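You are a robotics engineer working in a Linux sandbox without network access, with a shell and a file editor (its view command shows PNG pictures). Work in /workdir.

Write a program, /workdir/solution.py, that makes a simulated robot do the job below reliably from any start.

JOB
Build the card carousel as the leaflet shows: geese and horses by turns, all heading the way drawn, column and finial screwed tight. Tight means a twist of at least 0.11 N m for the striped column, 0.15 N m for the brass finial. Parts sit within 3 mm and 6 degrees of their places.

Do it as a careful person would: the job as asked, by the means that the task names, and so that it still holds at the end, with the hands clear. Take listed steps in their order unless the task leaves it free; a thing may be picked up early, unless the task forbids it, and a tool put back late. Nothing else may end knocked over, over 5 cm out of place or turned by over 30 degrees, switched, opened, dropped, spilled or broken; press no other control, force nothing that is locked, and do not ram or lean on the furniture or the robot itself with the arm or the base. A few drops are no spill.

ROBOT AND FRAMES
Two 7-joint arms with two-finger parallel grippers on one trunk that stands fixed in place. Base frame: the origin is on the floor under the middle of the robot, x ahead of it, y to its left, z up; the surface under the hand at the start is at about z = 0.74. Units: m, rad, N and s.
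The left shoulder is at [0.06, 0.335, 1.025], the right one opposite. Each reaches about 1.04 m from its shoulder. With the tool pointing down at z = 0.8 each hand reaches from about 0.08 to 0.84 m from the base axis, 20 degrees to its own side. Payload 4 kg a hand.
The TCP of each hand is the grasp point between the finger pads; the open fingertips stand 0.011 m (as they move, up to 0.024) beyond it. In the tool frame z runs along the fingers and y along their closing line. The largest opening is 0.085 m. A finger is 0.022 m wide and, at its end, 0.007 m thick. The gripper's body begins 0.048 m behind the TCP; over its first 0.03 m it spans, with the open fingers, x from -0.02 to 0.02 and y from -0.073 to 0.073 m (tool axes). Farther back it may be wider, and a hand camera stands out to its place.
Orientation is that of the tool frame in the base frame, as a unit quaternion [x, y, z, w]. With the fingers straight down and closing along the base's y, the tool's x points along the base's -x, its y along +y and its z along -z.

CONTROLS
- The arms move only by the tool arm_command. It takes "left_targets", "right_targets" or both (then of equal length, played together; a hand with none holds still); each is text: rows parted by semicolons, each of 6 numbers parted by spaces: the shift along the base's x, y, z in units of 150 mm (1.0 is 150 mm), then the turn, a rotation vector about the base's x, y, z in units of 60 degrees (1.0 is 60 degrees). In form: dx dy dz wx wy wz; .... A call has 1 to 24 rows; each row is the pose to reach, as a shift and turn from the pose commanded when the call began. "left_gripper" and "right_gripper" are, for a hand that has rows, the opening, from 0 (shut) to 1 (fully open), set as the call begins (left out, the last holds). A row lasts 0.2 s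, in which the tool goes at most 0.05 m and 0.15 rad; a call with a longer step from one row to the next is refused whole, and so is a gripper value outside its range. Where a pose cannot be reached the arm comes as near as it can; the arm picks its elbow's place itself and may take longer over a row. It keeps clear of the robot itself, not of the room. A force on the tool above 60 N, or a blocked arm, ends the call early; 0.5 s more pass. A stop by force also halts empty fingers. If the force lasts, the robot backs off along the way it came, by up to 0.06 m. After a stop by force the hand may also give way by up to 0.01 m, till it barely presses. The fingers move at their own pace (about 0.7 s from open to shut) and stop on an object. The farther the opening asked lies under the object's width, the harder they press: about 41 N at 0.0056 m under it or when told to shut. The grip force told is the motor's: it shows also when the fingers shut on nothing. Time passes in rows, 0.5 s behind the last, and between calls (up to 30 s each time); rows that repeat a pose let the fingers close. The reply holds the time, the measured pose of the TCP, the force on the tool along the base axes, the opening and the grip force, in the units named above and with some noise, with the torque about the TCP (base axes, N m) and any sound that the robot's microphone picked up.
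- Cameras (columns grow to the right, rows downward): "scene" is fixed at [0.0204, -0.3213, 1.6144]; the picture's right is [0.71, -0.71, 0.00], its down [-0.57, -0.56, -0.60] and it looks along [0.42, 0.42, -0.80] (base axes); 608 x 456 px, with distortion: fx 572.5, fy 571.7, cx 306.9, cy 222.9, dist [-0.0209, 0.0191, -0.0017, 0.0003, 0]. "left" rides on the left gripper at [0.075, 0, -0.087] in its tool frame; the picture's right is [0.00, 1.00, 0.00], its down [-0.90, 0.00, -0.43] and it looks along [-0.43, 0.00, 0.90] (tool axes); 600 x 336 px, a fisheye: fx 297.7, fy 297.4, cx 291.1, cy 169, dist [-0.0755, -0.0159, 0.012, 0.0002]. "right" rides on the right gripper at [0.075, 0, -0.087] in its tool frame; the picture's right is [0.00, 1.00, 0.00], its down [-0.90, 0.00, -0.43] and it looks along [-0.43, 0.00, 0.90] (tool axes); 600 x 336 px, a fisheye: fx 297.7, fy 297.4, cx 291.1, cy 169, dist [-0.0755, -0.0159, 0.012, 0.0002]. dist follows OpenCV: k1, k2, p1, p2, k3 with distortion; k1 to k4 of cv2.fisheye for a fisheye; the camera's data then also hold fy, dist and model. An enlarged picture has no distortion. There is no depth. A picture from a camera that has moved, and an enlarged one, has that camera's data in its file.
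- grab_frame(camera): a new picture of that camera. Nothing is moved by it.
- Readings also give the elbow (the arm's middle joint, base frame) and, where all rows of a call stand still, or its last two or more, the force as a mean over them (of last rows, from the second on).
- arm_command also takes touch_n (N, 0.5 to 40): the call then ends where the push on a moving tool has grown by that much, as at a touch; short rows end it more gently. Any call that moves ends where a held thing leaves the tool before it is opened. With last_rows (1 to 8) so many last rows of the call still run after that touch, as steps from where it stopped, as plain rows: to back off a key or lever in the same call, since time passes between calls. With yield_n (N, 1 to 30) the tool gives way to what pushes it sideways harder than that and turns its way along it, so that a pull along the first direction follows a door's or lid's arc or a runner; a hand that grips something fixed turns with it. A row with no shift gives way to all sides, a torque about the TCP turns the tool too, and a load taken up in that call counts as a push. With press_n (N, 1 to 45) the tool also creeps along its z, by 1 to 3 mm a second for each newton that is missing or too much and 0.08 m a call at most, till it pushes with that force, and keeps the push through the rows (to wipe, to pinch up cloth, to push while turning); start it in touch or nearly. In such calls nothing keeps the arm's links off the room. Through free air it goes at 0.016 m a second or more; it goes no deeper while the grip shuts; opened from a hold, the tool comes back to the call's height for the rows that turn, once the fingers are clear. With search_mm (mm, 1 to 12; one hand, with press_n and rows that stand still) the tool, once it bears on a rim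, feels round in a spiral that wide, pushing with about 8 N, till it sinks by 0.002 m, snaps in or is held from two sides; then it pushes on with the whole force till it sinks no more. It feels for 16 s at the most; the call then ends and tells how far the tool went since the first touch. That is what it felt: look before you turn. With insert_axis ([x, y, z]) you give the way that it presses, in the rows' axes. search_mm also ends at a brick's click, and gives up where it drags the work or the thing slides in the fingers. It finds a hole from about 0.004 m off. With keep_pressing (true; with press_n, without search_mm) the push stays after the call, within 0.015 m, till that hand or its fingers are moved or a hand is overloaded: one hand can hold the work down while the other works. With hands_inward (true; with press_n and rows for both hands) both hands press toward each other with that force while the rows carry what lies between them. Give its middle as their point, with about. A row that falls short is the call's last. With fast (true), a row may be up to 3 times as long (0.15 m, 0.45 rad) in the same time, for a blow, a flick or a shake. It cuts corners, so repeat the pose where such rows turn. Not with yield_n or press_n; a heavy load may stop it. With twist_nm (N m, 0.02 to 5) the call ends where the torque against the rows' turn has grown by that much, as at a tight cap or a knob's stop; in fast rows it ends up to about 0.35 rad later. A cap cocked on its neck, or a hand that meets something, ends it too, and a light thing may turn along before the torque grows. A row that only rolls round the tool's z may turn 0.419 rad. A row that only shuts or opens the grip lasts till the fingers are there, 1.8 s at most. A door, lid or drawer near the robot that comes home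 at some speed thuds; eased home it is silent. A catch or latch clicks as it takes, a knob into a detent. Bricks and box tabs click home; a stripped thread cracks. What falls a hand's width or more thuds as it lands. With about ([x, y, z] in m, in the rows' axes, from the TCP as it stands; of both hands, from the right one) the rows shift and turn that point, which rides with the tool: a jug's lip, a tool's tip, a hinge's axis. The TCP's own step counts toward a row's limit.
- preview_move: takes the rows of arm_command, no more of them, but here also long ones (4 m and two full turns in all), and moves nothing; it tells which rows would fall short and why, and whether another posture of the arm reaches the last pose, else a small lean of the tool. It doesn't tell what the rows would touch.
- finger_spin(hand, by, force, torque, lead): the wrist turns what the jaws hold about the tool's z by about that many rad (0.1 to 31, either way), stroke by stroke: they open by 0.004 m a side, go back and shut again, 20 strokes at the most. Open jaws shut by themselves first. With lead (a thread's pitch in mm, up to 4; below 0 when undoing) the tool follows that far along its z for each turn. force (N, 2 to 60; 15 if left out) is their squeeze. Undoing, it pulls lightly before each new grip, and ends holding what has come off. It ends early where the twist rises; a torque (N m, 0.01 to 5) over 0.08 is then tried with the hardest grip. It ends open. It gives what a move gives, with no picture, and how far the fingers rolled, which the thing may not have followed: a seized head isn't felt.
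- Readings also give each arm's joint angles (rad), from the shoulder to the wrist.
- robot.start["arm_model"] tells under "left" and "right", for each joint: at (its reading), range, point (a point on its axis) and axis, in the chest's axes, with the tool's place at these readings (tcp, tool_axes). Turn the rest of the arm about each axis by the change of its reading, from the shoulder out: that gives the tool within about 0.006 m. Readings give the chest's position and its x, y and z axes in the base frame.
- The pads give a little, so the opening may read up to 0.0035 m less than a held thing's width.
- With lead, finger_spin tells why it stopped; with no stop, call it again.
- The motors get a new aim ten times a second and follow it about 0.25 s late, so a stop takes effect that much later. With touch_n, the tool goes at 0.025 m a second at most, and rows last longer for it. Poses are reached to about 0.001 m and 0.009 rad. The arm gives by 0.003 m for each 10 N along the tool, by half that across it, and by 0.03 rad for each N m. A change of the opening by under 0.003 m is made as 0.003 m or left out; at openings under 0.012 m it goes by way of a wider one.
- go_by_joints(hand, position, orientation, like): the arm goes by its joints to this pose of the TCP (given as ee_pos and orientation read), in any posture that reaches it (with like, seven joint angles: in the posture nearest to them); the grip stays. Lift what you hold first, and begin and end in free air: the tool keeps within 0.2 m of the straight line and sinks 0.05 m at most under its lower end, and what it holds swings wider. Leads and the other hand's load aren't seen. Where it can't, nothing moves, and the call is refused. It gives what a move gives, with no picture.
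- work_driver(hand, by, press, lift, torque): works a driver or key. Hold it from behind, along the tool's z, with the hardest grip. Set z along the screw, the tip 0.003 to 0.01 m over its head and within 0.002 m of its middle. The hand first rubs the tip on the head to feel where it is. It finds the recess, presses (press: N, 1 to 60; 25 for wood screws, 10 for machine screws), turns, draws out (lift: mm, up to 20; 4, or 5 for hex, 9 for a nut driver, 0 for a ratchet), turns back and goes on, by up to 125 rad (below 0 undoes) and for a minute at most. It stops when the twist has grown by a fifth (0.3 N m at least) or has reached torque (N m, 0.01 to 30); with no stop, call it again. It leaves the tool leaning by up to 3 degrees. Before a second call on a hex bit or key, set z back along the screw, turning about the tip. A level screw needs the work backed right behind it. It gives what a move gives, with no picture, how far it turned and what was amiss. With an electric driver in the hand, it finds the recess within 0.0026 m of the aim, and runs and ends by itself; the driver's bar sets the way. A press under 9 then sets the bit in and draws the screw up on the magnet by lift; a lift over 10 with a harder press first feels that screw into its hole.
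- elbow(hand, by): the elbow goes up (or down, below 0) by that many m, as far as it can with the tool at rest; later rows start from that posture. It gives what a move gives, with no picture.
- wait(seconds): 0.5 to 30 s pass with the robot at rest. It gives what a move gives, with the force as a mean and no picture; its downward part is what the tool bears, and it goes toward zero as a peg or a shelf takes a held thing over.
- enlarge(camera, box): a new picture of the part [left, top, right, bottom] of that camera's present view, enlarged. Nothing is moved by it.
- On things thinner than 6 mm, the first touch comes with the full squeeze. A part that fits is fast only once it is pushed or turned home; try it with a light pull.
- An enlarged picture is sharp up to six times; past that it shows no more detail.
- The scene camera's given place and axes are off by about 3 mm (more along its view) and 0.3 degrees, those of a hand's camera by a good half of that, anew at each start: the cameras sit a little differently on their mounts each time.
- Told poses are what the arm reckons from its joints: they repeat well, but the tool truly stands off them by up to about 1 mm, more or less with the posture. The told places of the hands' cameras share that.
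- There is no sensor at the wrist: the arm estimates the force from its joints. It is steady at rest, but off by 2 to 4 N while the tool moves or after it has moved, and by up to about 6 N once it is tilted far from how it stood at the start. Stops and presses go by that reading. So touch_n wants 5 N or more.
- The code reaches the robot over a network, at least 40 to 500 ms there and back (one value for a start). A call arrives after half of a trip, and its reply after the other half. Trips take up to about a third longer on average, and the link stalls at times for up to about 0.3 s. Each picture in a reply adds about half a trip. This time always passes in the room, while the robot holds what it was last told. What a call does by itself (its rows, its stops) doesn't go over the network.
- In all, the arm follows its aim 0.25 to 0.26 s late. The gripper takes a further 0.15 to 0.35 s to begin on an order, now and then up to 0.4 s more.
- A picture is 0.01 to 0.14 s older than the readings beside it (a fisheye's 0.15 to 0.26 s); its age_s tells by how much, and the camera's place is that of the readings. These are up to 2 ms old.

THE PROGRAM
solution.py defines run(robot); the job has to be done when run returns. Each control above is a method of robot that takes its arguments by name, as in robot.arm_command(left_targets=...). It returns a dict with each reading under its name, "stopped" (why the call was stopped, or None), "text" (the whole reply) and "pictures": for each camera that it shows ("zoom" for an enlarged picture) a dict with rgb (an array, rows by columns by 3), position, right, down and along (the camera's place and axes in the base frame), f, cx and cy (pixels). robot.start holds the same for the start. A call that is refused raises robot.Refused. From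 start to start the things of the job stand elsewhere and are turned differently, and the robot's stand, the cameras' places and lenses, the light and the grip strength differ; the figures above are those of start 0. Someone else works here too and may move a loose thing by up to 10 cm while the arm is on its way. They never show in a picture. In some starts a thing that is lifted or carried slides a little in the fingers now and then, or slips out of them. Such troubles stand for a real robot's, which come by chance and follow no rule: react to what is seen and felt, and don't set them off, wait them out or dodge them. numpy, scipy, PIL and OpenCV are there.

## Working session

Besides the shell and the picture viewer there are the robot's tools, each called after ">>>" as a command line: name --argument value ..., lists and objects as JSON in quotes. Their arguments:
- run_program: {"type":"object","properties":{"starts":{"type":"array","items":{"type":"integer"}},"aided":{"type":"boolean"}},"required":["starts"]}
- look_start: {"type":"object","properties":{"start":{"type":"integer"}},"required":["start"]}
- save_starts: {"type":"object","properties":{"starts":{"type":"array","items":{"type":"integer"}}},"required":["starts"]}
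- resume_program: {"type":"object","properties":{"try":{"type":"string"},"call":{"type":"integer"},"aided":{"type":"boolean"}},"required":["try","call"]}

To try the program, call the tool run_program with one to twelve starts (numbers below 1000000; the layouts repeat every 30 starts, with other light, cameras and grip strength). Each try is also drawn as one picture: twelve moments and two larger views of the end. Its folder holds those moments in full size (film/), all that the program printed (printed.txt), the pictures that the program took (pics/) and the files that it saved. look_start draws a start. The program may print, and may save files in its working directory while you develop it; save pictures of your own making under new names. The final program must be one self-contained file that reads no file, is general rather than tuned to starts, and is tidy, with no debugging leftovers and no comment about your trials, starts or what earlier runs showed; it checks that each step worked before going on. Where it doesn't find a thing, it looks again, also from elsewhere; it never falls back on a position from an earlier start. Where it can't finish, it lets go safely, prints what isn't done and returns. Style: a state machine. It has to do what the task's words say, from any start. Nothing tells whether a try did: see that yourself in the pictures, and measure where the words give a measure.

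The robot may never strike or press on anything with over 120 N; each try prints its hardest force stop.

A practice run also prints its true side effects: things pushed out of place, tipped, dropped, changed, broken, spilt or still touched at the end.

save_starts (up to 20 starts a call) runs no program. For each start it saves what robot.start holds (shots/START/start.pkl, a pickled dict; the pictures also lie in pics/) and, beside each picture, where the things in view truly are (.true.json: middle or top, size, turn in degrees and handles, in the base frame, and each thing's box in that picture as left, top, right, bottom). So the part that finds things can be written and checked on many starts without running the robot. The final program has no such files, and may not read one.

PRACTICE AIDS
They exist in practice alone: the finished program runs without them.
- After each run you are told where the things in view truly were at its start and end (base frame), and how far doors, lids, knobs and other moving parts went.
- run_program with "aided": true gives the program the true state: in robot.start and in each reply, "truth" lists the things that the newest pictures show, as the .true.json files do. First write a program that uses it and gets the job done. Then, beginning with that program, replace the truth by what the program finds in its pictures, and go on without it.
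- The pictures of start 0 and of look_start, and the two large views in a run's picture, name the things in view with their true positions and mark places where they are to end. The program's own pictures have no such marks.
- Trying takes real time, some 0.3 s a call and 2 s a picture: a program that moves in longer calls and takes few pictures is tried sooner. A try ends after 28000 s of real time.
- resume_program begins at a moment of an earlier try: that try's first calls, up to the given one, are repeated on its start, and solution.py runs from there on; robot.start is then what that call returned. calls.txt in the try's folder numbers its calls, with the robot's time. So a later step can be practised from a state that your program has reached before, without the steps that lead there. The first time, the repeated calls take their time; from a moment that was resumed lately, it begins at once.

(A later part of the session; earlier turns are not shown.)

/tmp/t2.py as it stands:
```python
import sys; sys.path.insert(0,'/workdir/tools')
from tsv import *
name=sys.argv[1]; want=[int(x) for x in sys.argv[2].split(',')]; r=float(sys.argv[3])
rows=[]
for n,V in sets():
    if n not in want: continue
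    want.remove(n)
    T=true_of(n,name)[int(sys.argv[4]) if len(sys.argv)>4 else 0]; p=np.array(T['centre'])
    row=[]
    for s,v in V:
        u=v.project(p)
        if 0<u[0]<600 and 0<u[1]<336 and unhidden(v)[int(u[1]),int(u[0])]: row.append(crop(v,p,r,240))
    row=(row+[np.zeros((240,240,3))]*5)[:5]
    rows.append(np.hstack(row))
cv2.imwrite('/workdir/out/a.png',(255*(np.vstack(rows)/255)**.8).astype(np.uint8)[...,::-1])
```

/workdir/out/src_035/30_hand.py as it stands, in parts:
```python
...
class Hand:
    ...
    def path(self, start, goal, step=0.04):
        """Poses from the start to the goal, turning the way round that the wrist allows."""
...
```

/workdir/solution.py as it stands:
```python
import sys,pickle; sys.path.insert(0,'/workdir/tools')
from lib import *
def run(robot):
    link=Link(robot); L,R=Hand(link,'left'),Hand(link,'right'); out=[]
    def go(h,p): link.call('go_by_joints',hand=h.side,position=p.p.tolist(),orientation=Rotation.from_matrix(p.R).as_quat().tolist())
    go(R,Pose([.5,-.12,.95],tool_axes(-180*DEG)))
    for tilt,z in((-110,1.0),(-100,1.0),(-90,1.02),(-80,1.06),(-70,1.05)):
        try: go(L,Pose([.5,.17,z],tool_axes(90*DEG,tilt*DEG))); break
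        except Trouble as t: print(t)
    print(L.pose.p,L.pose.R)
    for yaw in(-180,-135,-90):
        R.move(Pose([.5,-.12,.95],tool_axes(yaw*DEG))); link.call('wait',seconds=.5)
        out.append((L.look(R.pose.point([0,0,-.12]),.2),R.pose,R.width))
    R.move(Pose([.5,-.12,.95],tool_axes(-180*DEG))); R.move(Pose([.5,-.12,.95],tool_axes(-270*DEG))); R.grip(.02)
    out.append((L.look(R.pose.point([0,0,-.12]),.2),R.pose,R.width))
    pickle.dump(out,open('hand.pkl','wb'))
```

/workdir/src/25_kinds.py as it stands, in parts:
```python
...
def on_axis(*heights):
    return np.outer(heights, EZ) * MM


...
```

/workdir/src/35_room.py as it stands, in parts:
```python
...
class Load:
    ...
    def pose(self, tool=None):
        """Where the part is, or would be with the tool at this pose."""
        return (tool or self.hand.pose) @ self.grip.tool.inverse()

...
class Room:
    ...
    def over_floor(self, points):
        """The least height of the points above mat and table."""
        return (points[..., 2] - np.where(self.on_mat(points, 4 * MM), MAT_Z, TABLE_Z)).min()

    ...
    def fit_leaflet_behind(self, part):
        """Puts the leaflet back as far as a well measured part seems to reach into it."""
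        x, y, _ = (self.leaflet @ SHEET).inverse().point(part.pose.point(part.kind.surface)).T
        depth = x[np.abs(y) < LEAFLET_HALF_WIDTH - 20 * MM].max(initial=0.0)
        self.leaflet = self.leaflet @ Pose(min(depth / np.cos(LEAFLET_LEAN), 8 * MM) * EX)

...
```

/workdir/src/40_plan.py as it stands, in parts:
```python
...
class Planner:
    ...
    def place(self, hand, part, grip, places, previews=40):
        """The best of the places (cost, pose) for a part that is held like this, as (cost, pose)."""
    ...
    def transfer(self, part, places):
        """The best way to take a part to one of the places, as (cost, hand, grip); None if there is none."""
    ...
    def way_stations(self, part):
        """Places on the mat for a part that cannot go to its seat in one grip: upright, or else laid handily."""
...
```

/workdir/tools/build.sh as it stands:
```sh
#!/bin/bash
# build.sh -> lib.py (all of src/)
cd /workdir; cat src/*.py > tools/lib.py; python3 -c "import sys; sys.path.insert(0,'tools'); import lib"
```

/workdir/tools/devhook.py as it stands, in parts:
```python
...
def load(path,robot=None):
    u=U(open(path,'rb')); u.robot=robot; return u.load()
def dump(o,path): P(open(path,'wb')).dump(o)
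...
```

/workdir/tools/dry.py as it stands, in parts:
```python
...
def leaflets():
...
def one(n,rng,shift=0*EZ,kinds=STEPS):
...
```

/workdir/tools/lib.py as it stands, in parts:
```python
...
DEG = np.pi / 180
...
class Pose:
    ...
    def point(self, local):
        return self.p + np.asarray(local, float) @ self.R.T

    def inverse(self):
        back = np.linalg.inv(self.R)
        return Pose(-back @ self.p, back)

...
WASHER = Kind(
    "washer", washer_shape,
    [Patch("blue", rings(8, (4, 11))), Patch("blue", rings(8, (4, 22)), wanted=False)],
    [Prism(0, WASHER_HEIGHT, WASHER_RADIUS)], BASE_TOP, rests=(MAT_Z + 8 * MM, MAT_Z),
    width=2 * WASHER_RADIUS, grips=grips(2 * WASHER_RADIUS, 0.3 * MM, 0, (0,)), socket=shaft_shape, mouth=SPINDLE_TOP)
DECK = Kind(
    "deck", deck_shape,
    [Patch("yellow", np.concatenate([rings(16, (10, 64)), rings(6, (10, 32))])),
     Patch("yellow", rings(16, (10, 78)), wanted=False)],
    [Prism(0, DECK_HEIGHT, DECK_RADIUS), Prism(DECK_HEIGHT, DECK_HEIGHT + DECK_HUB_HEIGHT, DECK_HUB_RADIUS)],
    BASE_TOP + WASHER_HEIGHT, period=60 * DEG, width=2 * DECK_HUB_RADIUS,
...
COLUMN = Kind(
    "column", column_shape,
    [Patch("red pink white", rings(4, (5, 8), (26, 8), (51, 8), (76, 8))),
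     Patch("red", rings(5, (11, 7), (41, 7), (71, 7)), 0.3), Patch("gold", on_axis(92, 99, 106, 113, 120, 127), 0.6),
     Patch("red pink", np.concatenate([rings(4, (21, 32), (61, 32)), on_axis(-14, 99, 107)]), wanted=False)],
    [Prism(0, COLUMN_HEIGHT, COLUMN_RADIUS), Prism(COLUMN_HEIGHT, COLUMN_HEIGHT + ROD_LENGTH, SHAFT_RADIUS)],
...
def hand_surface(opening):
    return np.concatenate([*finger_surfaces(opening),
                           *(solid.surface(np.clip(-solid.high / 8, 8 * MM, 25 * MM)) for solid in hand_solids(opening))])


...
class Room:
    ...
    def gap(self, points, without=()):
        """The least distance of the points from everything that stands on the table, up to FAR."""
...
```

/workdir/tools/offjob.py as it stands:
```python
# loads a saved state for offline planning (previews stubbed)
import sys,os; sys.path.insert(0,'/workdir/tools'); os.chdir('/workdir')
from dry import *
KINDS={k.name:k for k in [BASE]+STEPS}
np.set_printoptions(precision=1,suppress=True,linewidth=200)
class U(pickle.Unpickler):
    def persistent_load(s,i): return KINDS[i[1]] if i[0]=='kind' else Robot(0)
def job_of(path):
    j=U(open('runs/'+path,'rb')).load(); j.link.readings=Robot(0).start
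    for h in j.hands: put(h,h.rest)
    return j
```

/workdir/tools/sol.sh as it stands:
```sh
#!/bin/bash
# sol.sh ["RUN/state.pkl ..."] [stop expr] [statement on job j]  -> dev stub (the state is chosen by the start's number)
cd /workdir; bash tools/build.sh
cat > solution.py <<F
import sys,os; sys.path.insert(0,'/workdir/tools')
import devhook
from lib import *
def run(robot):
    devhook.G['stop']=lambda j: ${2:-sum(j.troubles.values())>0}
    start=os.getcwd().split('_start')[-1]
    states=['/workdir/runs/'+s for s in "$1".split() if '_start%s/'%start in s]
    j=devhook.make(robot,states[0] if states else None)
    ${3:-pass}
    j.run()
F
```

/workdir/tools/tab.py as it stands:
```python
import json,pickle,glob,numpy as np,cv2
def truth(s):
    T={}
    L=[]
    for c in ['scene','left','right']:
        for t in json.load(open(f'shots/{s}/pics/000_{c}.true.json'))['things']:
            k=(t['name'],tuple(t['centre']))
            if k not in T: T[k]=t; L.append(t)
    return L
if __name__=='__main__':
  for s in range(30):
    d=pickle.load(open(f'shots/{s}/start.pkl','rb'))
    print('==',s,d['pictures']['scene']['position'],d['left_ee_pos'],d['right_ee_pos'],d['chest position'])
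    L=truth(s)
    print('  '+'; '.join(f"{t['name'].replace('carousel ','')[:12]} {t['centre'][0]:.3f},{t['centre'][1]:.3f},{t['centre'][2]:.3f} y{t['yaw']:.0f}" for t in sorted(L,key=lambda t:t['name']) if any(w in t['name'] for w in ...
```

```bash
cd /workdir && bash tools/build.sh && cat > /tmp/a.py <<'E'
import sys; sys.path.insert(0,'/workdir/tools')
from offjob import *
j=job_of('046_start58/state_0234.pkl'); r=j.room; r.blanks=[]; r.bumps=[]
p=j.part; print(j.state,p.kind.name,p.pose.p*1000,p.pose.R[:,2]*100, r.leaflet.p*1000, r.leaflet.yaw/DEG)
r.fit_leaflet_behind(p); print(r.leaflet.p*1000)
x=r.leaflet.inverse().point(p.pose.point(on_axis(0,78,131))); print(x*1000)
t0=time.time()
pl=j.planner.transfer(p,j.planner.way_stations(p)); print(time.time()-t0)
if pl:
    c,h,g=pl; t=p.pose@g.tool; print(c,h.side,g.width,g.opening,t.R[:,2]*100,t.R[:,1]*100,g.tool.p*1000)
    pts=t.point(hand_surface(g.opening)); print('gap',r.gap(pts,[p])*1000,'floor',r.over_floor(pts)*1000)
    q=j.planner.place(h,p,g,j.planner.way_stations(p)); print(q[0],q[1].p*1000,q[1].lean/DEG)
E
python /tmp/a.py; cat /tmp/old.txt | tail -n +19
```

```text
State.RECOVER column [736.   71.2 754.8] [ 6.8 99.8 -0.2] [747.  93. 740.] -2.9999999999999916
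[747.2  93.  740. ]
[[-10.  -22.3  14.8]
 [ -8.7  55.7  14.6]
 [ -7.9 108.7  14.5]]
1.4310777187347412
4.614158723109954 left 0.008 0.014 [ 30.5 -73.1 -61.1] [-86.4   5.8 -50. ] [-17.4  10.  119.8]
gap 3.0726171509695908 floor 3.2281206547460917
0.06535497243989707 [461.  41. 749.] 0.0
52 _horse tilt 80 rank 0 (6s) d0 lean 90: 0.77 0.77 0.77 d[-1. -0. -0.] tilt 80 5s
```

```bash
cd /workdir && pkill -f t2.py; python - <<'E'
import pickle,numpy as np,glob,json
L=pickle.load(open('out/leaflets.pkl','rb'))
# add leaflets from truth dumps of later runs
for f in glob.glob('runs/04*_start*/truth*.pkl')+glob.glob('runs/03*_start*/truth*.pkl'):
    n=int(f.split('_start')[1].split('/')[0])%30
    for t in pickle.load(open(f,'rb')):
        if 'leaflet' in t['name'] and n not in L: L[n]=t
for f in glob.glob('runs/04[36]_start*/f0*.pkl')[::7]:
    n=int(f.split('_start')[1].split('/')[0])%30
    if n in L: continue
    import sys; sys.path.insert(0,'tools'); import lib
    try: T=pickle.load(open(f,'rb'))[-1] or []
    except Exception as e: continue
    for t in T:
        if 'leaflet' in t['name']: L[n]=t
L.setdefault(28,dict(centre=[.845,.084,.87],yaw=-94))
print(sorted(L)); pickle.dump(L,open('out/leaflets.pkl','wb'))
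E
(timeout 560 python tools/dry.py $(seq 0 2 29) > /tmp/d0.txt 2>&1 &) ; timeout 560 python tools/dry.py $(seq 1 2 29) > /tmp/d1.txt 2>&1; sleep 5; cat /tmp/d0.txt /tmp/d1.txt | sort -n | cut -c1-220
```

```text
[0, 1, 2, 3, 4, 5, 6, 7, 8, 9, 10, 11, 12, 13, 14, 15, 16, 17, 18, 19, 20, 21, 22, 23, 24, 25, 26, 27, 28, 29]
 0 |was r0.6 |dec r0.7 |col l1.9^ l0.1 |goo r0.7 |goo l0.7 |goo r1.2 |hor r1.1 |hor l0.8 |hor r0.9 |can l0.2 |fin l0.2 |fla l0.7 12s
 1 |was r0.7 |dec l0.5 |col r1.2^ l0.3 |goo r0.8 |goo r0.9 |goo l1.5 |hor r0.8 |hor r0.6 |hor r1.3 |can l0.3 |fin l0.3 |fla r0.6 9s
 2 |was r0.6 |dec r0.2 |col lN3.0^ r0.3 |goo r0.6 |goo r0.7 |goo r0.9 |hor r0.5 |hor l0.9 |hor r1.3 |can r0.3 |fin l1.3 |fla r0.7 14s
 3 |was r0.5 |dec r0.6 |col l4.4_ r1.1^ l0.2 |goo r0.7 |goo l0.6 |goo r0.7 |hor r0.7 |hor r0.5 |hor l0.9 |can l0.2 |fin l0.7 |fla l0.7 11s
 4 |was l0.7 |dec r0.3 |col r3.7_ r0.5^ r0.1 |goo r0.6 |goo r0.7 |goo r1.0 |hor r0.5 |hor l0.9 |hor r1.4 |can r0.3 |fin r1.3 |fla r0.7 12s
 5 |was r0.5 |dec r0.4 |col r0.5^ r0.2 |goo r0.6 |goo r0.7 |goo r0.9 |hor r0.7 |hor l0.8 |hor r0.9 |can l0.3 |fin r0.6 |fla l0.7 10s
 6 |was r0.5 |dec r0.4 |col l1.5^ l0.2 |goo r0.6 |goo r0.8 |goo r0.9 |hor r0.6 |hor l0.8 |hor r0.9 |can l0.3 |fin r0.6 |fla l0.8 12s
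 7 |was r0.5 |dec r0.2 |col r2.4^ r0.2 |goo r0.6 |goo r0.6 |goo r1.3 |hor r0.6 |hor r0.8 |hor r2.6 |can r0.5 |fin r0.6 |fla r0.3 11s
 8 |was r0.5 |dec r0.4 |col rN2.1^ r0.2 |goo r0.6 |goo r0.6 |goo r2.8 |hor r0.6 |hor r0.5 |hor r1.9 |can l0.4 |fin l0.5 |fla r0.5 12s
 9 |was r0.5 |dec r0.5 |col l2.3^ l0.1 |goo r0.7 |goo r0.6 |goo l1.3 HIGH1.07 |hor r0.7 |hor r0.8 |hor l0.8 |can l0.2 |fin l0.4 |fla l0.7 9s
10 |was r0.5 |dec r0.4 |col r2.4^ r0.4 |goo r0.6 |goo r0.6 |goo r2.7 |hor r0.8 |hor r0.6 |hor r2.5 |can l0.5 |fin r0.7 |fla r0.4 14s
11 |was r0.5 |dec r0.3 |col r0.9^ r0.2 |goo r0.6 |goo r0.6 |goo r1.1 |hor r0.7 |hor r0.8 |hor l1.1 |can l0.3 |fin l0.5 |fla l0.8 10s
12 |was r0.6 |dec l0.6 |col r1.4^ r0.3 |goo r0.7 |goo r0.6 |goo l1.7 |hor r1.4 |hor r0.6 |hor l1.1 |can l0.3 |fin l0.3 |fla r0.5 11s
13 |was r0.6 |dec r0.3 |col r0.2 |goo r0.6 |goo r0.6 |goo r1.8 |hor r0.7 |hor r0.8 |hor l1.6 HIGH1.13 |can r0.4 |fin l0.7 |fla r0.7 10s
14 |was l0.7 |dec l0.5 |col l0.5 |goo r0.8 |goo r0.7 |goo r1.0 |hor r1.2 |hor r0.9 |hor NOPLAN |can l0.4 |fin r0.9 |fla r0.5 11s
15 |was r0.5 |dec r0.4 |col r1.1^ r0.2 |goo r0.6 |goo r0.6 |goo r1.2 |hor r0.6 |hor r0.8 |hor l1.0 |can l0.3 |fin r0.5 |fla r0.6 10s
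16 |was r0.5 |dec r0.4 |col r1.2^ r0.2 |goo r0.6 |goo r0.6 |goo r1.4 |hor r1.0 |hor r0.6 |hor l1.0 |can l0.3 |fin l0.3 |fla r0.7 10s
17 |was l0.8 |dec r0.5 |col r0.9^ r0.1 |goo r0.6 |goo r0.6 |goo r1.8 |hor r0.7 |hor r0.5 |hor l1.2 |can l0.4 |fin l0.5 |fla r0.8 10s
18 |was r1.0 |dec r0.8 |col l0.6^ l0.3 |goo r0.8 |goo r0.6 |goo l0.9 |hor r0.8 |hor r1.0 |hor l1.0 |can l0.2 |fin l1.3 |fla l0.7 9s
19 |was r0.5 |dec r0.4 |col r1.2 |goo r0.6 |goo r0.8 |goo r1.3 |hor r2.0 |hor r0.7 |hor r0.8 |can l0.6 |fin r0.5 |fla r0.4 11s
20 |was r0.5 |dec l0.6 |col lN2.5^ l0.2 |goo r0.7 |goo r0.6 |goo r1.1 |hor r0.7 |hor l0.8 |hor l0.8 |can l0.2 |fin l0.3 |fla l0.7 10s
21 |was r0.5 |dec r0.4 |col r0.5^ r0.2 |goo r0.6 |goo r0.7 |goo r0.9 |hor r0.7 |hor l0.8 |hor r1.0 |can l0.3 |fin r0.6 |fla l0.7 10s
22 |was r0.6 |dec r0.6 |col l1.2^ l0.1 |goo r0.7 |goo r0.6 |goo l1.0 |hor r1.6 |hor r0.6 |hor l0.8 |can l0.2 |fin l0.3 |fla l0.6 8s
23 |was r0.5 |dec r0.3 |col r3.5^ r0.2 |goo r0.6 |goo r0.6 |goo r1.9 |hor r1.1 |hor r0.6 |hor l1.0 |can l0.3 |fin l0.4 |fla r0.7 13s
24 |was r0.5 |dec r0.4 |col l1.4^ l0.2 HIGH1.07 |goo r0.6 |goo r0.6 |goo r2.8 |hor r0.6 |hor r0.5 |hor r1.5 |can l0.4 |fin l0.4 |fla r0.7 10s
25 |was r0.5 |dec r0.4 |col r0.9 |goo r0.7 |goo r0.7 |goo r1.5 |hor r0.7 |hor r0.7 |hor r2.5 |can l0.5 |fin r0.6 |fla r0.3 12s
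27 |was r0.5 |dec r0.5 |col l0.6^ l0.2 |goo r0.7 |goo r0.6 |goo r1.0 |hor r1.1 |hor l0.6 |hor r0.9 |can l0.2 |fin l0.3 |fla l0.7 9s
29 |was l0.8 |dec r0.3 |col r0.2 |goo r0.7 |goo r0.8 |goo r1.4 |hor r0.7 |hor l0.8 |hor r0.9 |can l0.3 |fin l0.6 |fla l0.9 9s
```

```bash
cd /workdir && tail -n 2 /tmp/d0.txt | cut -c1-200; cat > /tmp/b.py <<'E'
import sys; sys.path.insert(0,'/workdir/tools')
from dry import *
rng=np.random.default_rng(1)
for n in map(int,sys.argv[1:]): one(n,rng,kinds=[WASHER,DECK,COLUMN])
E
(timeout 560 python /tmp/b.py $(seq 30 2 59) > /tmp/d0.txt 2>&1 &) ; timeout 560 python /tmp/b.py $(seq 31 2 59) > /tmp/d1.txt 2>&1; sleep 25; cat /tmp/d0.txt /tmp/d1.txt | sort -n | sed 's/|was.*|col/col/' | cut -c1-120
```

```text
24 |was r0.5 |dec r0.4 |col l1.4^ l0.2 HIGH1.07 |goo r0.6 |goo r0.6 |goo r2.8 |hor r0.6 |hor r0.5 |hor r1.5 |can l0.4 |fin l0.4 |fla r0.7 10s
26 |was r0.6 |dec r0.5 |col l2.5^ r0.6 |goo r0.6 |goo r0.8 |goo r1.9 |hor r2.0 |hor r0.8 |hor r2.7 |can l0.7 |fin r0.8 |fla r0.5 13s

30 col l0.7^ l0.2 4s
31 col lR1.5^ l0.2 5s
32 col l0.6^ r0.2 5s
33 col rR1.3^ l0.2 4s
34 col l0.8^ r0.2 6s
35 col rN2.9^ l0.3 8s
36 col r1.1^ r0.2 6s
37 col r0.4^ r0.2 5s
38 col lRN1.7^ r0.2 7s
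39 col r1.4^ r0.2 5s
40 col l0.6^ r0.5 6s
41 col l3.7_ l0.7^ r0.2 7s
42 col l2.8^ l0.2 7s
43 col r0.2 4s
44 col l0.5 5s
45 col r3.8_ l0.8^ l0.2 7s
46 col l1.2^ l0.2 4s
47 col rN2.7^ r0.2 6s
48 col l0.7^ l0.3 4s
49 col r1.2 7s
50 col l0.5^ l0.2 3s
51 col l3.4^ r0.2 7s
52 col l1.1^ l0.1 3s
53 col r0.4^ l0.3 5s
54 col l3.1^ r0.2 8s
55 col r0.9 7s
56 col r0.5^ r0.5 6s
57 col r3.6_ l0.8^ l0.2 6s
58 col l3.7_ l0.5^ l0.2 6s
59 col r0.2 4s
```

```bash
cd /workdir && pkill -f dry.py; pkill -f b.py; bash tools/sol.sh "" "sum(j.troubles.values())>7"; cat tools/br.sh; du -sh runs; df -h /workdir | tail -1
```

```text
#!/bin/bash
# br.sh run [from-call] [width]: brief log
grep -v "^$" /workdir/runs/$1*/log.txt | grep -v "preview \(<\|go\|reaches\|confirm\)\|glance foot\|_fit_freely\| mat \[\| truth \[" | awk -F'[][ ]' -v n=${2:-0} '$2>=n' | awk '/_examine/{c++; last=$0; next} {if(c){print last" (x"c")"; c=0} print}' | sed -e 's/  */ /g; s/\[ /[/g; s/stopped in row/STOP row/; s/_gripper//; s/\([0-9]\.[0-9][0-9][0-9]\)[0-9]*/\1/g; s/ [0-9]*s\]/]/' | cut -c1-${3:-170}
8.6G	runs
/dev/vda        252G   11G   72G  13% /
```

>>> run_program --starts '[88,63,64,62,68,74]' --aided true

```text
start 88: the program ran to its end; ended at 1392 s after 998 calls; force stops 0; side effects: none; picture: runs/049_start88/film.png
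truly, at the start (base frame, m): carousel base middle [0.545, 0.009, 0.78], turned -90.0 degrees; plastic washer middle [0.38, 0.144, 0.759], turned -90.0 degrees; carousel deck middle [0.373, 0.3, 0.762], turned -10.0 degrees; carousel goose middle [0.52, -0.146, 0.801], turned -90.0 degrees; carousel horse middle [0.52, -0.221, 0.801], turned -90.0 degrees; carousel goose middle [0.6, -0.296, 0.801], turned -90.0 degrees; carousel horse middle [0.6, -0.146, 0.801], turned -90.0 degrees; carousel goose middle [0.6, -0.221, 0.801], turned -90.0 degrees; carousel horse middle [0.52, -0.296, 0.801], turned -90.0 degrees; striped canopy middle [0.572, 0.274, 0.773], turned -90.0 degrees; pennant flag middle [0.41, -0.244, 0.777], turned -90.0 degrees; striped column middle [0.74, 0.135, 0.755], turned 176.0 degrees; brass finial middle [0.404, -0.027, 0.762], turned 147.0 degrees; carousel project board middle [0.49, 0.009, 0.751], turned -90.0 degrees
truly, at the end (base frame, m): carousel base middle [0.558, 0.105, 0.78], turned -112.0 degrees; carousel deck middle [0.558, 0.105, 0.786], turned 44.0 degrees; carousel goose middle [0.507, 0.092, 0.824], turned -76.0 degrees; carousel goose middle [0.572, 0.155, 0.824], turned 165.0 degrees; carousel horse middle [0.522, 0.142, 0.824], turned -137.0 degrees; carousel horse middle [0.608, 0.118, 0.824], turned 104.0 degrees; striped canopy middle [0.558, 0.104, 0.896], turned 120.0 degrees; pennant flag middle [0.557, 0.092, 0.962], turned -90.0 degrees; brass finial middle [0.558, 0.105, 0.933], turned 43.0 degrees; tree layer middle [0.626, -0.565, 0.799], turned -90.0 degrees; battery light bar middle [0.579, -0.565, 0.757], turned -90.0 degrees; scalloped mount middle [0.674, -0.565, 0.799], turned -90.0 degrees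; grass layer middle [0.725, -0.565, 0.799], turned -90.0 degrees; light box case middle [0.65, -0.77, 0.802], turned -90.0 degrees
MOUNT: the carousel is not where it was seen
The carousel is built.

start 63: the program ran to its end; ended at 1495 s after 917 calls; force stops 0; side effects: none; picture: runs/049_start63/film.png
truly, at the start (base frame, m): carousel base middle [0.461, 0.021, 0.78], turned -91.0 degrees; plastic washer middle [0.298, 0.159, 0.759], turned -91.0 degrees; carousel deck middle [0.297, 0.313, 0.762], turned -25.0 degrees; carousel goose middle [0.433, -0.134, 0.801], turned -91.0 degrees; carousel horse middle [0.431, -0.209, 0.801], turned -91.0 degrees; carousel goose middle [0.51, -0.285, 0.801], turned -91.0 degrees; carousel horse middle [0.513, -0.135, 0.801], turned -91.0 degrees; carousel goose middle [0.511, -0.21, 0.801], turned -91.0 degrees; carousel horse middle [0.43, -0.284, 0.801], turned -91.0 degrees; striped canopy middle [0.492, 0.285, 0.773], turned -91.0 degrees; pennant flag middle [0.321, -0.229, 0.777], turned -91.0 degrees; striped column middle [0.627, 0.178, 0.755], turned 6.0 degrees; brass finial middle [0.264, -0.11, 0.762], turned -123.0 degrees; carousel leaflet middle [0.743, 0.095, 0.873], turned -88.0 degrees; carousel project board middle [0.406, 0.022, 0.751], turned -91.0 degrees
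truly, at the end (base frame, m): carousel base middle [0.46, 0.023, 0.78], turned -94.0 degrees; carousel deck middle [0.461, 0.023, 0.786], turned -20.0 degrees; carousel goose middle [0.494, -0.017, 0.824], turned 40.0 degrees; carousel horse middle [0.443, -0.026, 0.824], turned -20.0 degrees; carousel goose middle [0.409, 0.014, 0.824], turned -79.0 degrees; carousel horse middle [0.427, 0.062, 0.824], turned -140.0 degrees; striped canopy middle [0.461, 0.023, 0.896], turned 173.0 degrees; pennant flag middle [0.462, 0.01, 0.962], turned -81.0 degrees; striped column middle [0.46, 0.023, 0.865], turned -166.0 degrees; brass finial middle [0.46, 0.023, 0.933], turned -164.0 degrees; tree layer middle [0.526, -0.565, 0.799], turned -90.0 degrees; battery light bar middle [0.479, -0.565, 0.757], turned -90.0 degrees; scalloped mount middle [0.573, -0.565, 0.799], turned -90.0 degrees; grass layer middle [0.624, -0.565, 0.799], turned -90.0 degrees; light box case middle [0.55, -0.77, 0.802], turned -90.0 degrees; sky layer middle [0.67, -0.565, 0.799], turned -90.0 degrees
The carousel is built.

start 64: the program ran to its end; ended at 1295 s after 950 calls; force stops 0; side effects: none; picture: runs/049_start64/film.png
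truly, at the start (base frame, m): carousel base middle [0.461, -0.117, 0.78], turned -89.0 degrees; plastic washer middle [0.294, 0.015, 0.759], turned -89.0 degrees; carousel deck middle [0.322, 0.136, 0.762], turned -89.0 degrees; carousel goose middle [0.439, -0.272, 0.801], turned -89.0 degrees; carousel horse middle [0.441, -0.347, 0.801], turned -89.0 degrees; carousel goose middle [0.522, -0.421, 0.801], turned -89.0 degrees; carousel horse middle [0.519, -0.271, 0.801], turned -89.0 degrees; carousel goose middle [0.521, -0.346, 0.801], turned -89.0 degrees; carousel horse middle [0.442, -0.422, 0.801], turned -89.0 degrees; striped canopy middle [0.483, 0.149, 0.773], turned -89.0 degrees; pennant flag middle [0.331, -0.372, 0.777], turned -89.0 degrees; striped column middle [0.602, 0.048, 0.756], turned 10.0 degrees; brass finial middle [0.388, -0.226, 0.762], turned 82.0 degrees; tree layer middle [0.526, -0.665, 0.799], turned -90.0 degrees; scalloped mount middle [0.574, -0.665, 0.799], turned -90.0 degrees; carousel project board middle [0.406, -0.118, 0.751], turned -89.0 degrees
truly, at the end (base frame, m): carousel base middle [0.461, -0.115, 0.78], turned -112.0 degrees; carousel deck middle [0.461, -0.115, 0.786], turned -65.0 degrees; carousel goose middle [0.414, -0.138, 0.824], turned -65.0 degrees; carousel horse middle [0.419, -0.086, 0.824], turned -125.0 degrees; carousel goose middle [0.504, -0.145, 0.824], turned 57.0 degrees; carousel horse middle [0.508, -0.093, 0.824], turned 115.0 degrees; carousel horse middle [0.458, -0.167, 0.824], turned -6.0 degrees; striped canopy middle [0.461, -0.116, 0.896], turned -150.0 degrees; pennant flag middle [0.461, -0.128, 0.962], turned -89.0 degrees; striped column middle [0.461, -0.115, 0.865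], turned 90.0 degrees; brass finial middle [0.461, -0.115, 0.933], turned -12.0 degrees; tree layer middle [0.526, -0.665, 0.799], turned -90.0 degrees; battery light bar middle [0.479, -0.665, 0.757], turned -90.0 degrees; scalloped mount middle [0.574, -0.665, 0.799], turned -90.0 degrees; grass layer middle [0.625, -0.665, 0.799], turned -90.0 degrees; sky layer middle [0.67, -0.665, 0.799], turned -90.0 degrees
MOUNT: the right arm did not get through: stopped in row 2 (right hand): the held thing left the tool; the commanded pose is now the measured one
FIND: the horse is not in sight
The carousel is built.

start 62: the program ran to its end; ended at 1667 s after 1248 calls; force stops 0; side effects: none; picture: runs/049_start62/film.png
truly, at the start (base frame, m): carousel base middle [0.473, -0.122, 0.78], turned -91.0 degrees; plastic washer middle [0.311, 0.017, 0.759], turned -91.0 degrees; carousel deck middle [0.337, 0.166, 0.762], turned -180.0 degrees; carousel goose middle [0.445, -0.276, 0.801], turned -91.0 degrees; carousel horse middle [0.444, -0.351, 0.801], turned -91.0 degrees; carousel goose middle [0.522, -0.428, 0.801], turned -91.0 degrees; carousel horse middle [0.525, -0.278, 0.801], turned -91.0 degrees; carousel goose middle [0.524, -0.353, 0.801], turned -91.0 degrees; carousel horse middle [0.442, -0.426, 0.801], turned -91.0 degrees; striped canopy middle [0.505, 0.143, 0.773], turned -91.0 degrees; pennant flag middle [0.333, -0.372, 0.777], turned -91.0 degrees; striped column middle [0.588, 0.019, 0.764], turned 12.0 degrees; brass finial middle [0.305, -0.3, 0.762], turned -158.0 degrees; tree layer middle [0.526, -0.715, 0.799], turned -90.0 degrees; scalloped mount middle [0.573, -0.715, 0.799], turned -90.0 degrees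; carousel leaflet middle [0.725, -0.13, 0.873], turned -90.0 degrees
truly, at the end (base frame, m): carousel base middle [0.47, -0.119, 0.78], turned -115.0 degrees; carousel deck middle [0.47, -0.119, 0.786], turned 86.0 degrees; carousel goose middle [0.499, -0.076, 0.824], turned 146.0 degrees; carousel horse middle [0.521, -0.123, 0.824], turned 86.0 degrees; carousel goose middle [0.418, -0.115, 0.824], turned -94.0 degrees; carousel horse middle [0.442, -0.159, 0.824], turned -34.0 degrees; carousel goose middle [0.492, -0.166, 0.824], turned 24.0 degrees; carousel horse middle [0.447, -0.072, 0.824], turned -154.0 degrees; striped canopy middle [0.47, -0.118, 0.896], turned -154.0 degrees; pennant flag middle [0.467, -0.131, 0.962], turned -104.0 degrees; striped column middle [0.47, -0.119, 0.865], turned 20.0 degrees; brass finial middle [0.47, -0.119, 0.933], turned 79.0 degrees; tree layer middle [0.526, -0.715, 0.799], turned -90.0 degrees; battery light bar middle [0.479, -0.715, 0.757], turned -90.0 degrees; scalloped mount middle [0.573, -0.715, 0.799], turned -90.0 degrees; grass layer middle [0.624, -0.715, 0.799], turned -90.0 degrees
MOUNT: the right arm did not get through: stopped in row 4 (right hand): the held thing left the tool; the commanded pose is now the measured one
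FIND: the horse is not in sight
MOUNT: the left arm did not get through: stopped in row 5 (left hand): the held thing left the tool; the commanded pose is now the measured one
The carousel is built.

start 68: the program ran to its end; ended at 1821 s after 950 calls; force stops 0; side effects: none; picture: runs/049_start68/film.png
truly, at the start (base frame, m): carousel base middle [0.523, -0.057, 0.78], turned -89.0 degrees; plastic washer middle [0.356, 0.076, 0.759], turned -89.0 degrees; carousel deck middle [0.384, 0.196, 0.762], turned -89.0 degrees; carousel goose middle [0.5, -0.212, 0.801], turned -89.0 degrees; carousel horse middle [0.501, -0.287, 0.801], turned -89.0 degrees; carousel goose middle [0.582, -0.361, 0.801], turned -89.0 degrees; carousel horse middle [0.58, -0.211, 0.801], turned -89.0 degrees; carousel goose middle [0.581, -0.286, 0.801], turned -89.0 degrees; carousel horse middle [0.502, -0.362, 0.801], turned -89.0 degrees; striped canopy middle [0.546, 0.209, 0.773], turned -89.0 degrees; pennant flag middle [0.392, -0.311, 0.777], turned -89.0 degrees; striped column middle [0.663, 0.122, 0.755], turned -72.0 degrees; brass finial middle [0.326, -0.12, 0.762], turned -165.0 degrees; carousel project board middle [0.468, -0.058, 0.751], turned -89.0 degrees; carousel leaflet middle [0.792, -0.053, 0.873], turned -89.0 degrees; tree layer middle [0.576, -0.615, 0.799], turned -90.0 degrees
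truly, at the end (base frame, m): carousel base middle [0.523, -0.054, 0.78], turned -121.0 degrees; carousel deck middle [0.523, -0.054, 0.786], turned 150.0 degrees; carousel goose middle [0.549, -0.009, 0.824], turned 151.0 degrees; carousel horse middle [0.575, -0.054, 0.824], turned 90.0 degrees; carousel goose middle [0.549, -0.099, 0.824], turned 30.0 degrees; carousel horse middle [0.497, -0.099, 0.824], turned -29.0 degrees; carousel goose middle [0.471, -0.054, 0.824], turned -89.0 degrees; carousel horse middle [0.496, -0.009, 0.824], turned -151.0 degrees; striped canopy middle [0.523, -0.053, 0.896], turned -45.0 degrees; pennant flag middle [0.523, -0.066, 0.962], turned -89.0 degrees; striped column middle [0.523, -0.054, 0.865], turned -76.0 degrees; brass finial middle [0.523, -0.054, 0.933], turned -162.0 degrees; tree layer middle [0.576, -0.615, 0.799], turned -90.0 degrees; battery light bar middle [0.529, -0.615, 0.757], turned -90.0 degrees; scalloped mount middle [0.624, -0.615, 0.799], turned -90.0 degrees; grass layer middle [0.675, -0.615, 0.799], turned -90.0 degrees
The carousel is built.

start 74: the program ran to its end; ended at 2780 s after 1702 calls; force stops 0; side effects: none; picture: runs/049_start74/film.png
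truly, at the start (base frame, m): carousel base middle [0.592, 0.019, 0.78], turned -90.0 degrees; plastic washer middle [0.426, 0.153, 0.759], turned -90.0 degrees; carousel deck middle [0.416, 0.303, 0.762], turned -47.0 degrees; carousel goose middle [0.568, -0.136, 0.801], turned -90.0 degrees; carousel horse middle [0.569, -0.211, 0.801], turned -90.0 degrees; carousel goose middle [0.649, -0.285, 0.801], turned -90.0 degrees; carousel horse middle [0.648, -0.135, 0.801], turned -90.0 degrees; carousel goose middle [0.649, -0.21, 0.801], turned -90.0 degrees; carousel horse middle [0.569, -0.286, 0.801], turned -90.0 degrees; striped canopy middle [0.642, 0.3, 0.773], turned -70.0 degrees; pennant flag middle [0.459, -0.234, 0.777], turned -90.0 degrees; striped column middle [0.631, 0.155, 0.814], turned -90.0 degrees; brass finial middle [0.503, -0.155, 0.762], turned 25.0 degrees; carousel project board middle [0.537, 0.019, 0.751], turned -90.0 degrees; battery light bar middle [0.629, -0.565, 0.757], turned -90.0 degrees; tree layer middle [0.676, -0.565, 0.799], turned -90.0 degrees
truly, at the end (base frame, m): carousel base middle [0.587, 0.02, 0.78], turned -95.0 degrees; carousel deck middle [0.586, 0.02, 0.786], turned 134.0 degrees; striped canopy middle [0.587, 0.02, 0.896], turned -145.0 degrees; pennant flag middle [0.587, 0.007, 0.962], turned -90.0 degrees; brass finial middle [0.587, 0.02, 0.933], turned 90.0 degrees; battery light bar middle [0.629, -0.565, 0.757], turned -90.0 degrees; tree layer middle [0.676, -0.565, 0.799], turned -90.0 degrees; scalloped mount middle [0.724, -0.565, 0.799], turned -90.0 degrees
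MOUNT: the right arm did not get through: stopped in row 16 (right hand): the held thing left the tool; the commanded pose is now the measured one
MOUNT: the carousel is not where it was seen
FIND: the goose is not in sight
FIND: the goose is not in sight
FIND: the goose is not in sight
FIND: the horse is not in sight
The carousel is built.
```

View /workdir/runs/049_start74/film.png

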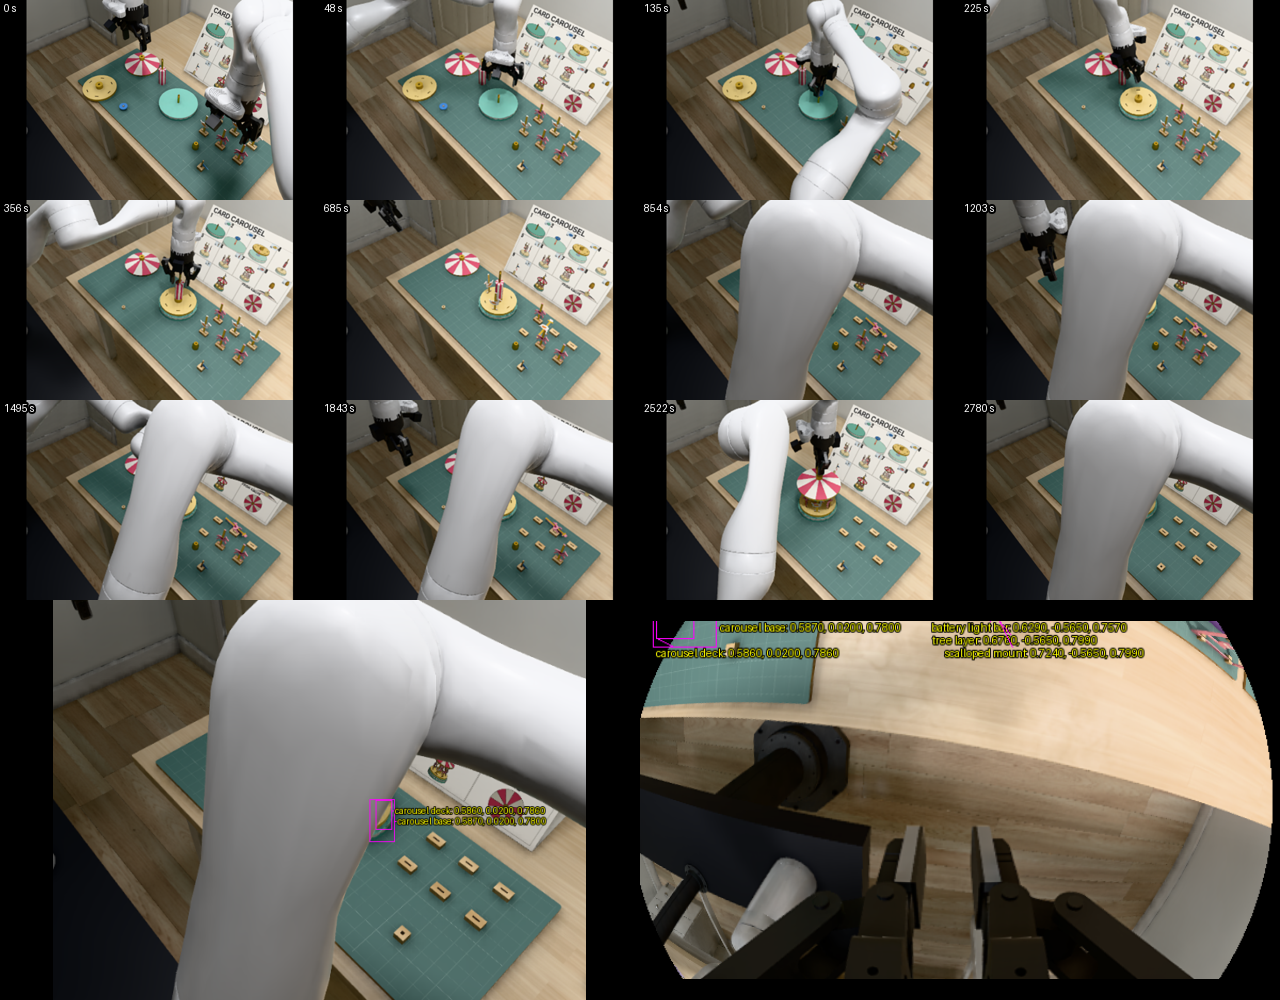

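```bash
cd /workdir && for s in 88 63 64 62 68 74; do echo "--- $s"; grep -h "== \|TROUBLE" runs/049_start$s/log.txt | awk '{ if($3=="!!"){printf "\n!!%s %s %s %s %s\n",$1,$6,$7,$8,$9} else printf "%s:%s ",substr($4,1,3),substr($5,1,3)}'; echo; done
```

```text
--- 88
SUR:was CAL:was FIN:was PIC:was MOU:was 
!![62 carousel is not where
REC:was SUR:was MOU:was CHE:was FIN:dec PIC:dec MOU:dec CHE:dec FIN:col PIC:col REL:col FIN:col PIC:col MOU:col MOU:col SCR:col CHE:col FIN:goo PIC:goo MOU:goo MOU:goo CHE:goo FIN:goo PIC:goo MOU:goo CHE:goo FIN:goo PIC:goo TUR:goo FIN:goo PIC:goo MOU:goo CHE:goo FIN:hor PIC:hor MOU:hor CHE:hor STR:hor CHE:hor FIN:hor PIC:hor MOU:hor CHE:hor FIN:hor PIC:hor MOU:hor CHE:hor REV:can FIN:can PIC:can MOU:can CHE:can FIN:fin PIC:fin MOU:fin SCR:fin CHE:fin FIN:fla PIC:fla MOU:fla CHE:fla FIN:fla 
--- 63
SUR:was CAL:was FIN:was PIC:was MOU:was CHE:was FIN:dec PIC:dec MOU:dec CHE:dec FIN:col PIC:col REL:col FIN:col PIC:col MOU:col SCR:col CHE:col FIN:goo PIC:goo MOU:goo CHE:goo FIN:goo PIC:goo MOU:goo CHE:goo FIN:goo PIC:goo MOU:goo CHE:goo FIN:hor PIC:hor MOU:hor CHE:hor FIN:hor PIC:hor MOU:hor CHE:hor FIN:hor PIC:hor MOU:hor CHE:hor STR:hor CHE:hor REV:can CHE:goo STR:goo CHE:goo FIN:can PIC:can MOU:can CHE:can FIN:fin PIC:fin MOU:fin SCR:fin CHE:fin FIN:fla PIC:fla MOU:fla CHE:fla FIN:fla 
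--- 64
SUR:was CAL:was FIN:was PIC:was MOU:was CHE:was FIN:dec PIC:dec MOU:dec 
!![89 right arm did not
REC:dec SUR:dec FIN:dec PIC:dec MOU:dec CHE:dec FIN:col PIC:col REL:col FIN:col PIC:col MOU:col SCR:col CHE:col FIN:goo PIC:goo MOU:goo CHE:goo FIN:goo PIC:goo MOU:goo CHE:goo FIN:goo PIC:goo MOU:goo CHE:goo FIN:hor PIC:hor MOU:hor CHE:hor FIN:hor PIC:hor MOU:hor CHE:hor FIN:hor 
!![419 horse is not in
REC:hor SUR:hor FIN:hor PIC:hor MOU:hor CHE:hor REV:can FIN:can PIC:can MOU:can CHE:can FIN:fin PIC:fin MOU:fin SCR:fin CHE:fin FIN:fla PIC:fla MOU:fla CHE:fla FIN:fla 
--- 62
SUR:was CAL:was FIN:was PIC:was MOU:was CHE:was FIN:dec PIC:dec MOU:dec CHE:dec FIN:col PIC:col REL:col FIN:col PIC:col MOU:col SCR:col CHE:col FIN:goo PIC:goo MOU:goo CHE:goo FIN:goo PIC:goo MOU:goo 
!![284 right arm did not
REC:goo SUR:goo FIN:goo PIC:goo MOU:goo CHE:goo FIN:goo PIC:goo MOU:goo MOU:goo CHE:goo FIN:hor PIC:hor MOU:hor CHE:hor STR:hor CHE:hor STR:hor CHE:hor STR:hor CHE:hor FIN:hor PIC:hor MOU:hor CHE:hor FIN:hor 
!![499 horse is not in
REC:hor SUR:hor FIN:hor PIC:hor MOU:hor CHE:hor REV:can CHE:goo STR:goo CHE:goo CHE:goo STR:goo CHE:goo CHE:hor FIN:can PIC:can MOU:can CHE:can FIN:fin PIC:fin MOU:fin 
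!![655 left arm did not
REC:fin SUR:fin FIN:fin PIC:fin REL:fin FIN:fin PIC:fin REL:fin FIN:fin PIC:fin MOU:fin SCR:fin CHE:fin FIN:fla PIC:fla MOU:fla CHE:fla FIN:fla 
--- 68
SUR:was CAL:was FIN:was PIC:was MOU:was CHE:was FIN:dec PIC:dec MOU:dec CHE:dec FIN:col PIC:col REL:col FIN:col PIC:col MOU:col SCR:col CHE:col FIN:goo PIC:goo MOU:goo CHE:goo FIN:goo PIC:goo MOU:goo CHE:goo STR:goo CHE:goo FIN:goo PIC:goo MOU:goo CHE:goo STR:goo CHE:goo FIN:hor PIC:hor MOU:hor CHE:hor STR:hor CHE:hor FIN:hor PIC:hor MOU:hor CHE:hor FIN:hor PIC:hor MOU:hor CHE:hor REV:can CHE:goo STR:goo CHE:goo FIN:can PIC:can MOU:can CHE:can FIN:fin PIC:fin MOU:fin SCR:fin CHE:fin FIN:fla PIC:fla MOU:fla CHE:fla FIN:fla 
--- 74
SUR:was CAL:was FIN:was PIC:was MOU:was CHE:was FIN:dec PIC:dec MOU:dec CHE:dec FIN:col PIC:col MOU:col SCR:col CHE:col FIN:goo PIC:goo MOU:goo CHE:goo STR:goo CHE:goo FIN:goo PIC:goo MOU:goo CHE:goo FIN:goo PIC:goo MOU:goo 
!![308 right arm did not
REC:goo SUR:goo FIN:goo PIC:goo REL:goo FIN:goo PIC:goo TUR:goo FIN:goo PIC:goo MOU:goo FIN:goo PIC:goo MOU:goo 
!![412 carousel is not where
REC:goo SUR:goo MOU:goo REL:goo FIN:goo 
!![448 goose is not in
REC:goo SUR:goo FIN:goo 
!![503 goose is not in
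REC:goo SUR:goo FIN:goo 
!![567 goose is not in
REC:goo SUR:goo FIN:goo PIC:goo MOU:goo FIN:goo PIC:goo MOU:goo CHE:goo FIN:hor PIC:hor MOU:hor CHE:hor FIN:hor 
!![725 horse is not in
REC:hor SUR:hor FIN:hor PIC:hor REL:hor FIN:hor PIC:hor TUR:hor FIN:hor PIC:hor TUR:hor FIN:hor PIC:hor MOU:hor CHE:hor STR:hor CHE:hor FIN:hor PIC:hor MOU:hor CHE:hor REV:can CHE:goo STR:goo CHE:goo STR:goo CHE:goo STR:goo CHE:goo FIN:can PIC:can MOU:can CHE:can FIN:fin PIC:fin MOU:fin SCR:fin CHE:fin FIN:fla PIC:fla MOU:fla CHE:fla FIN:fla 
```

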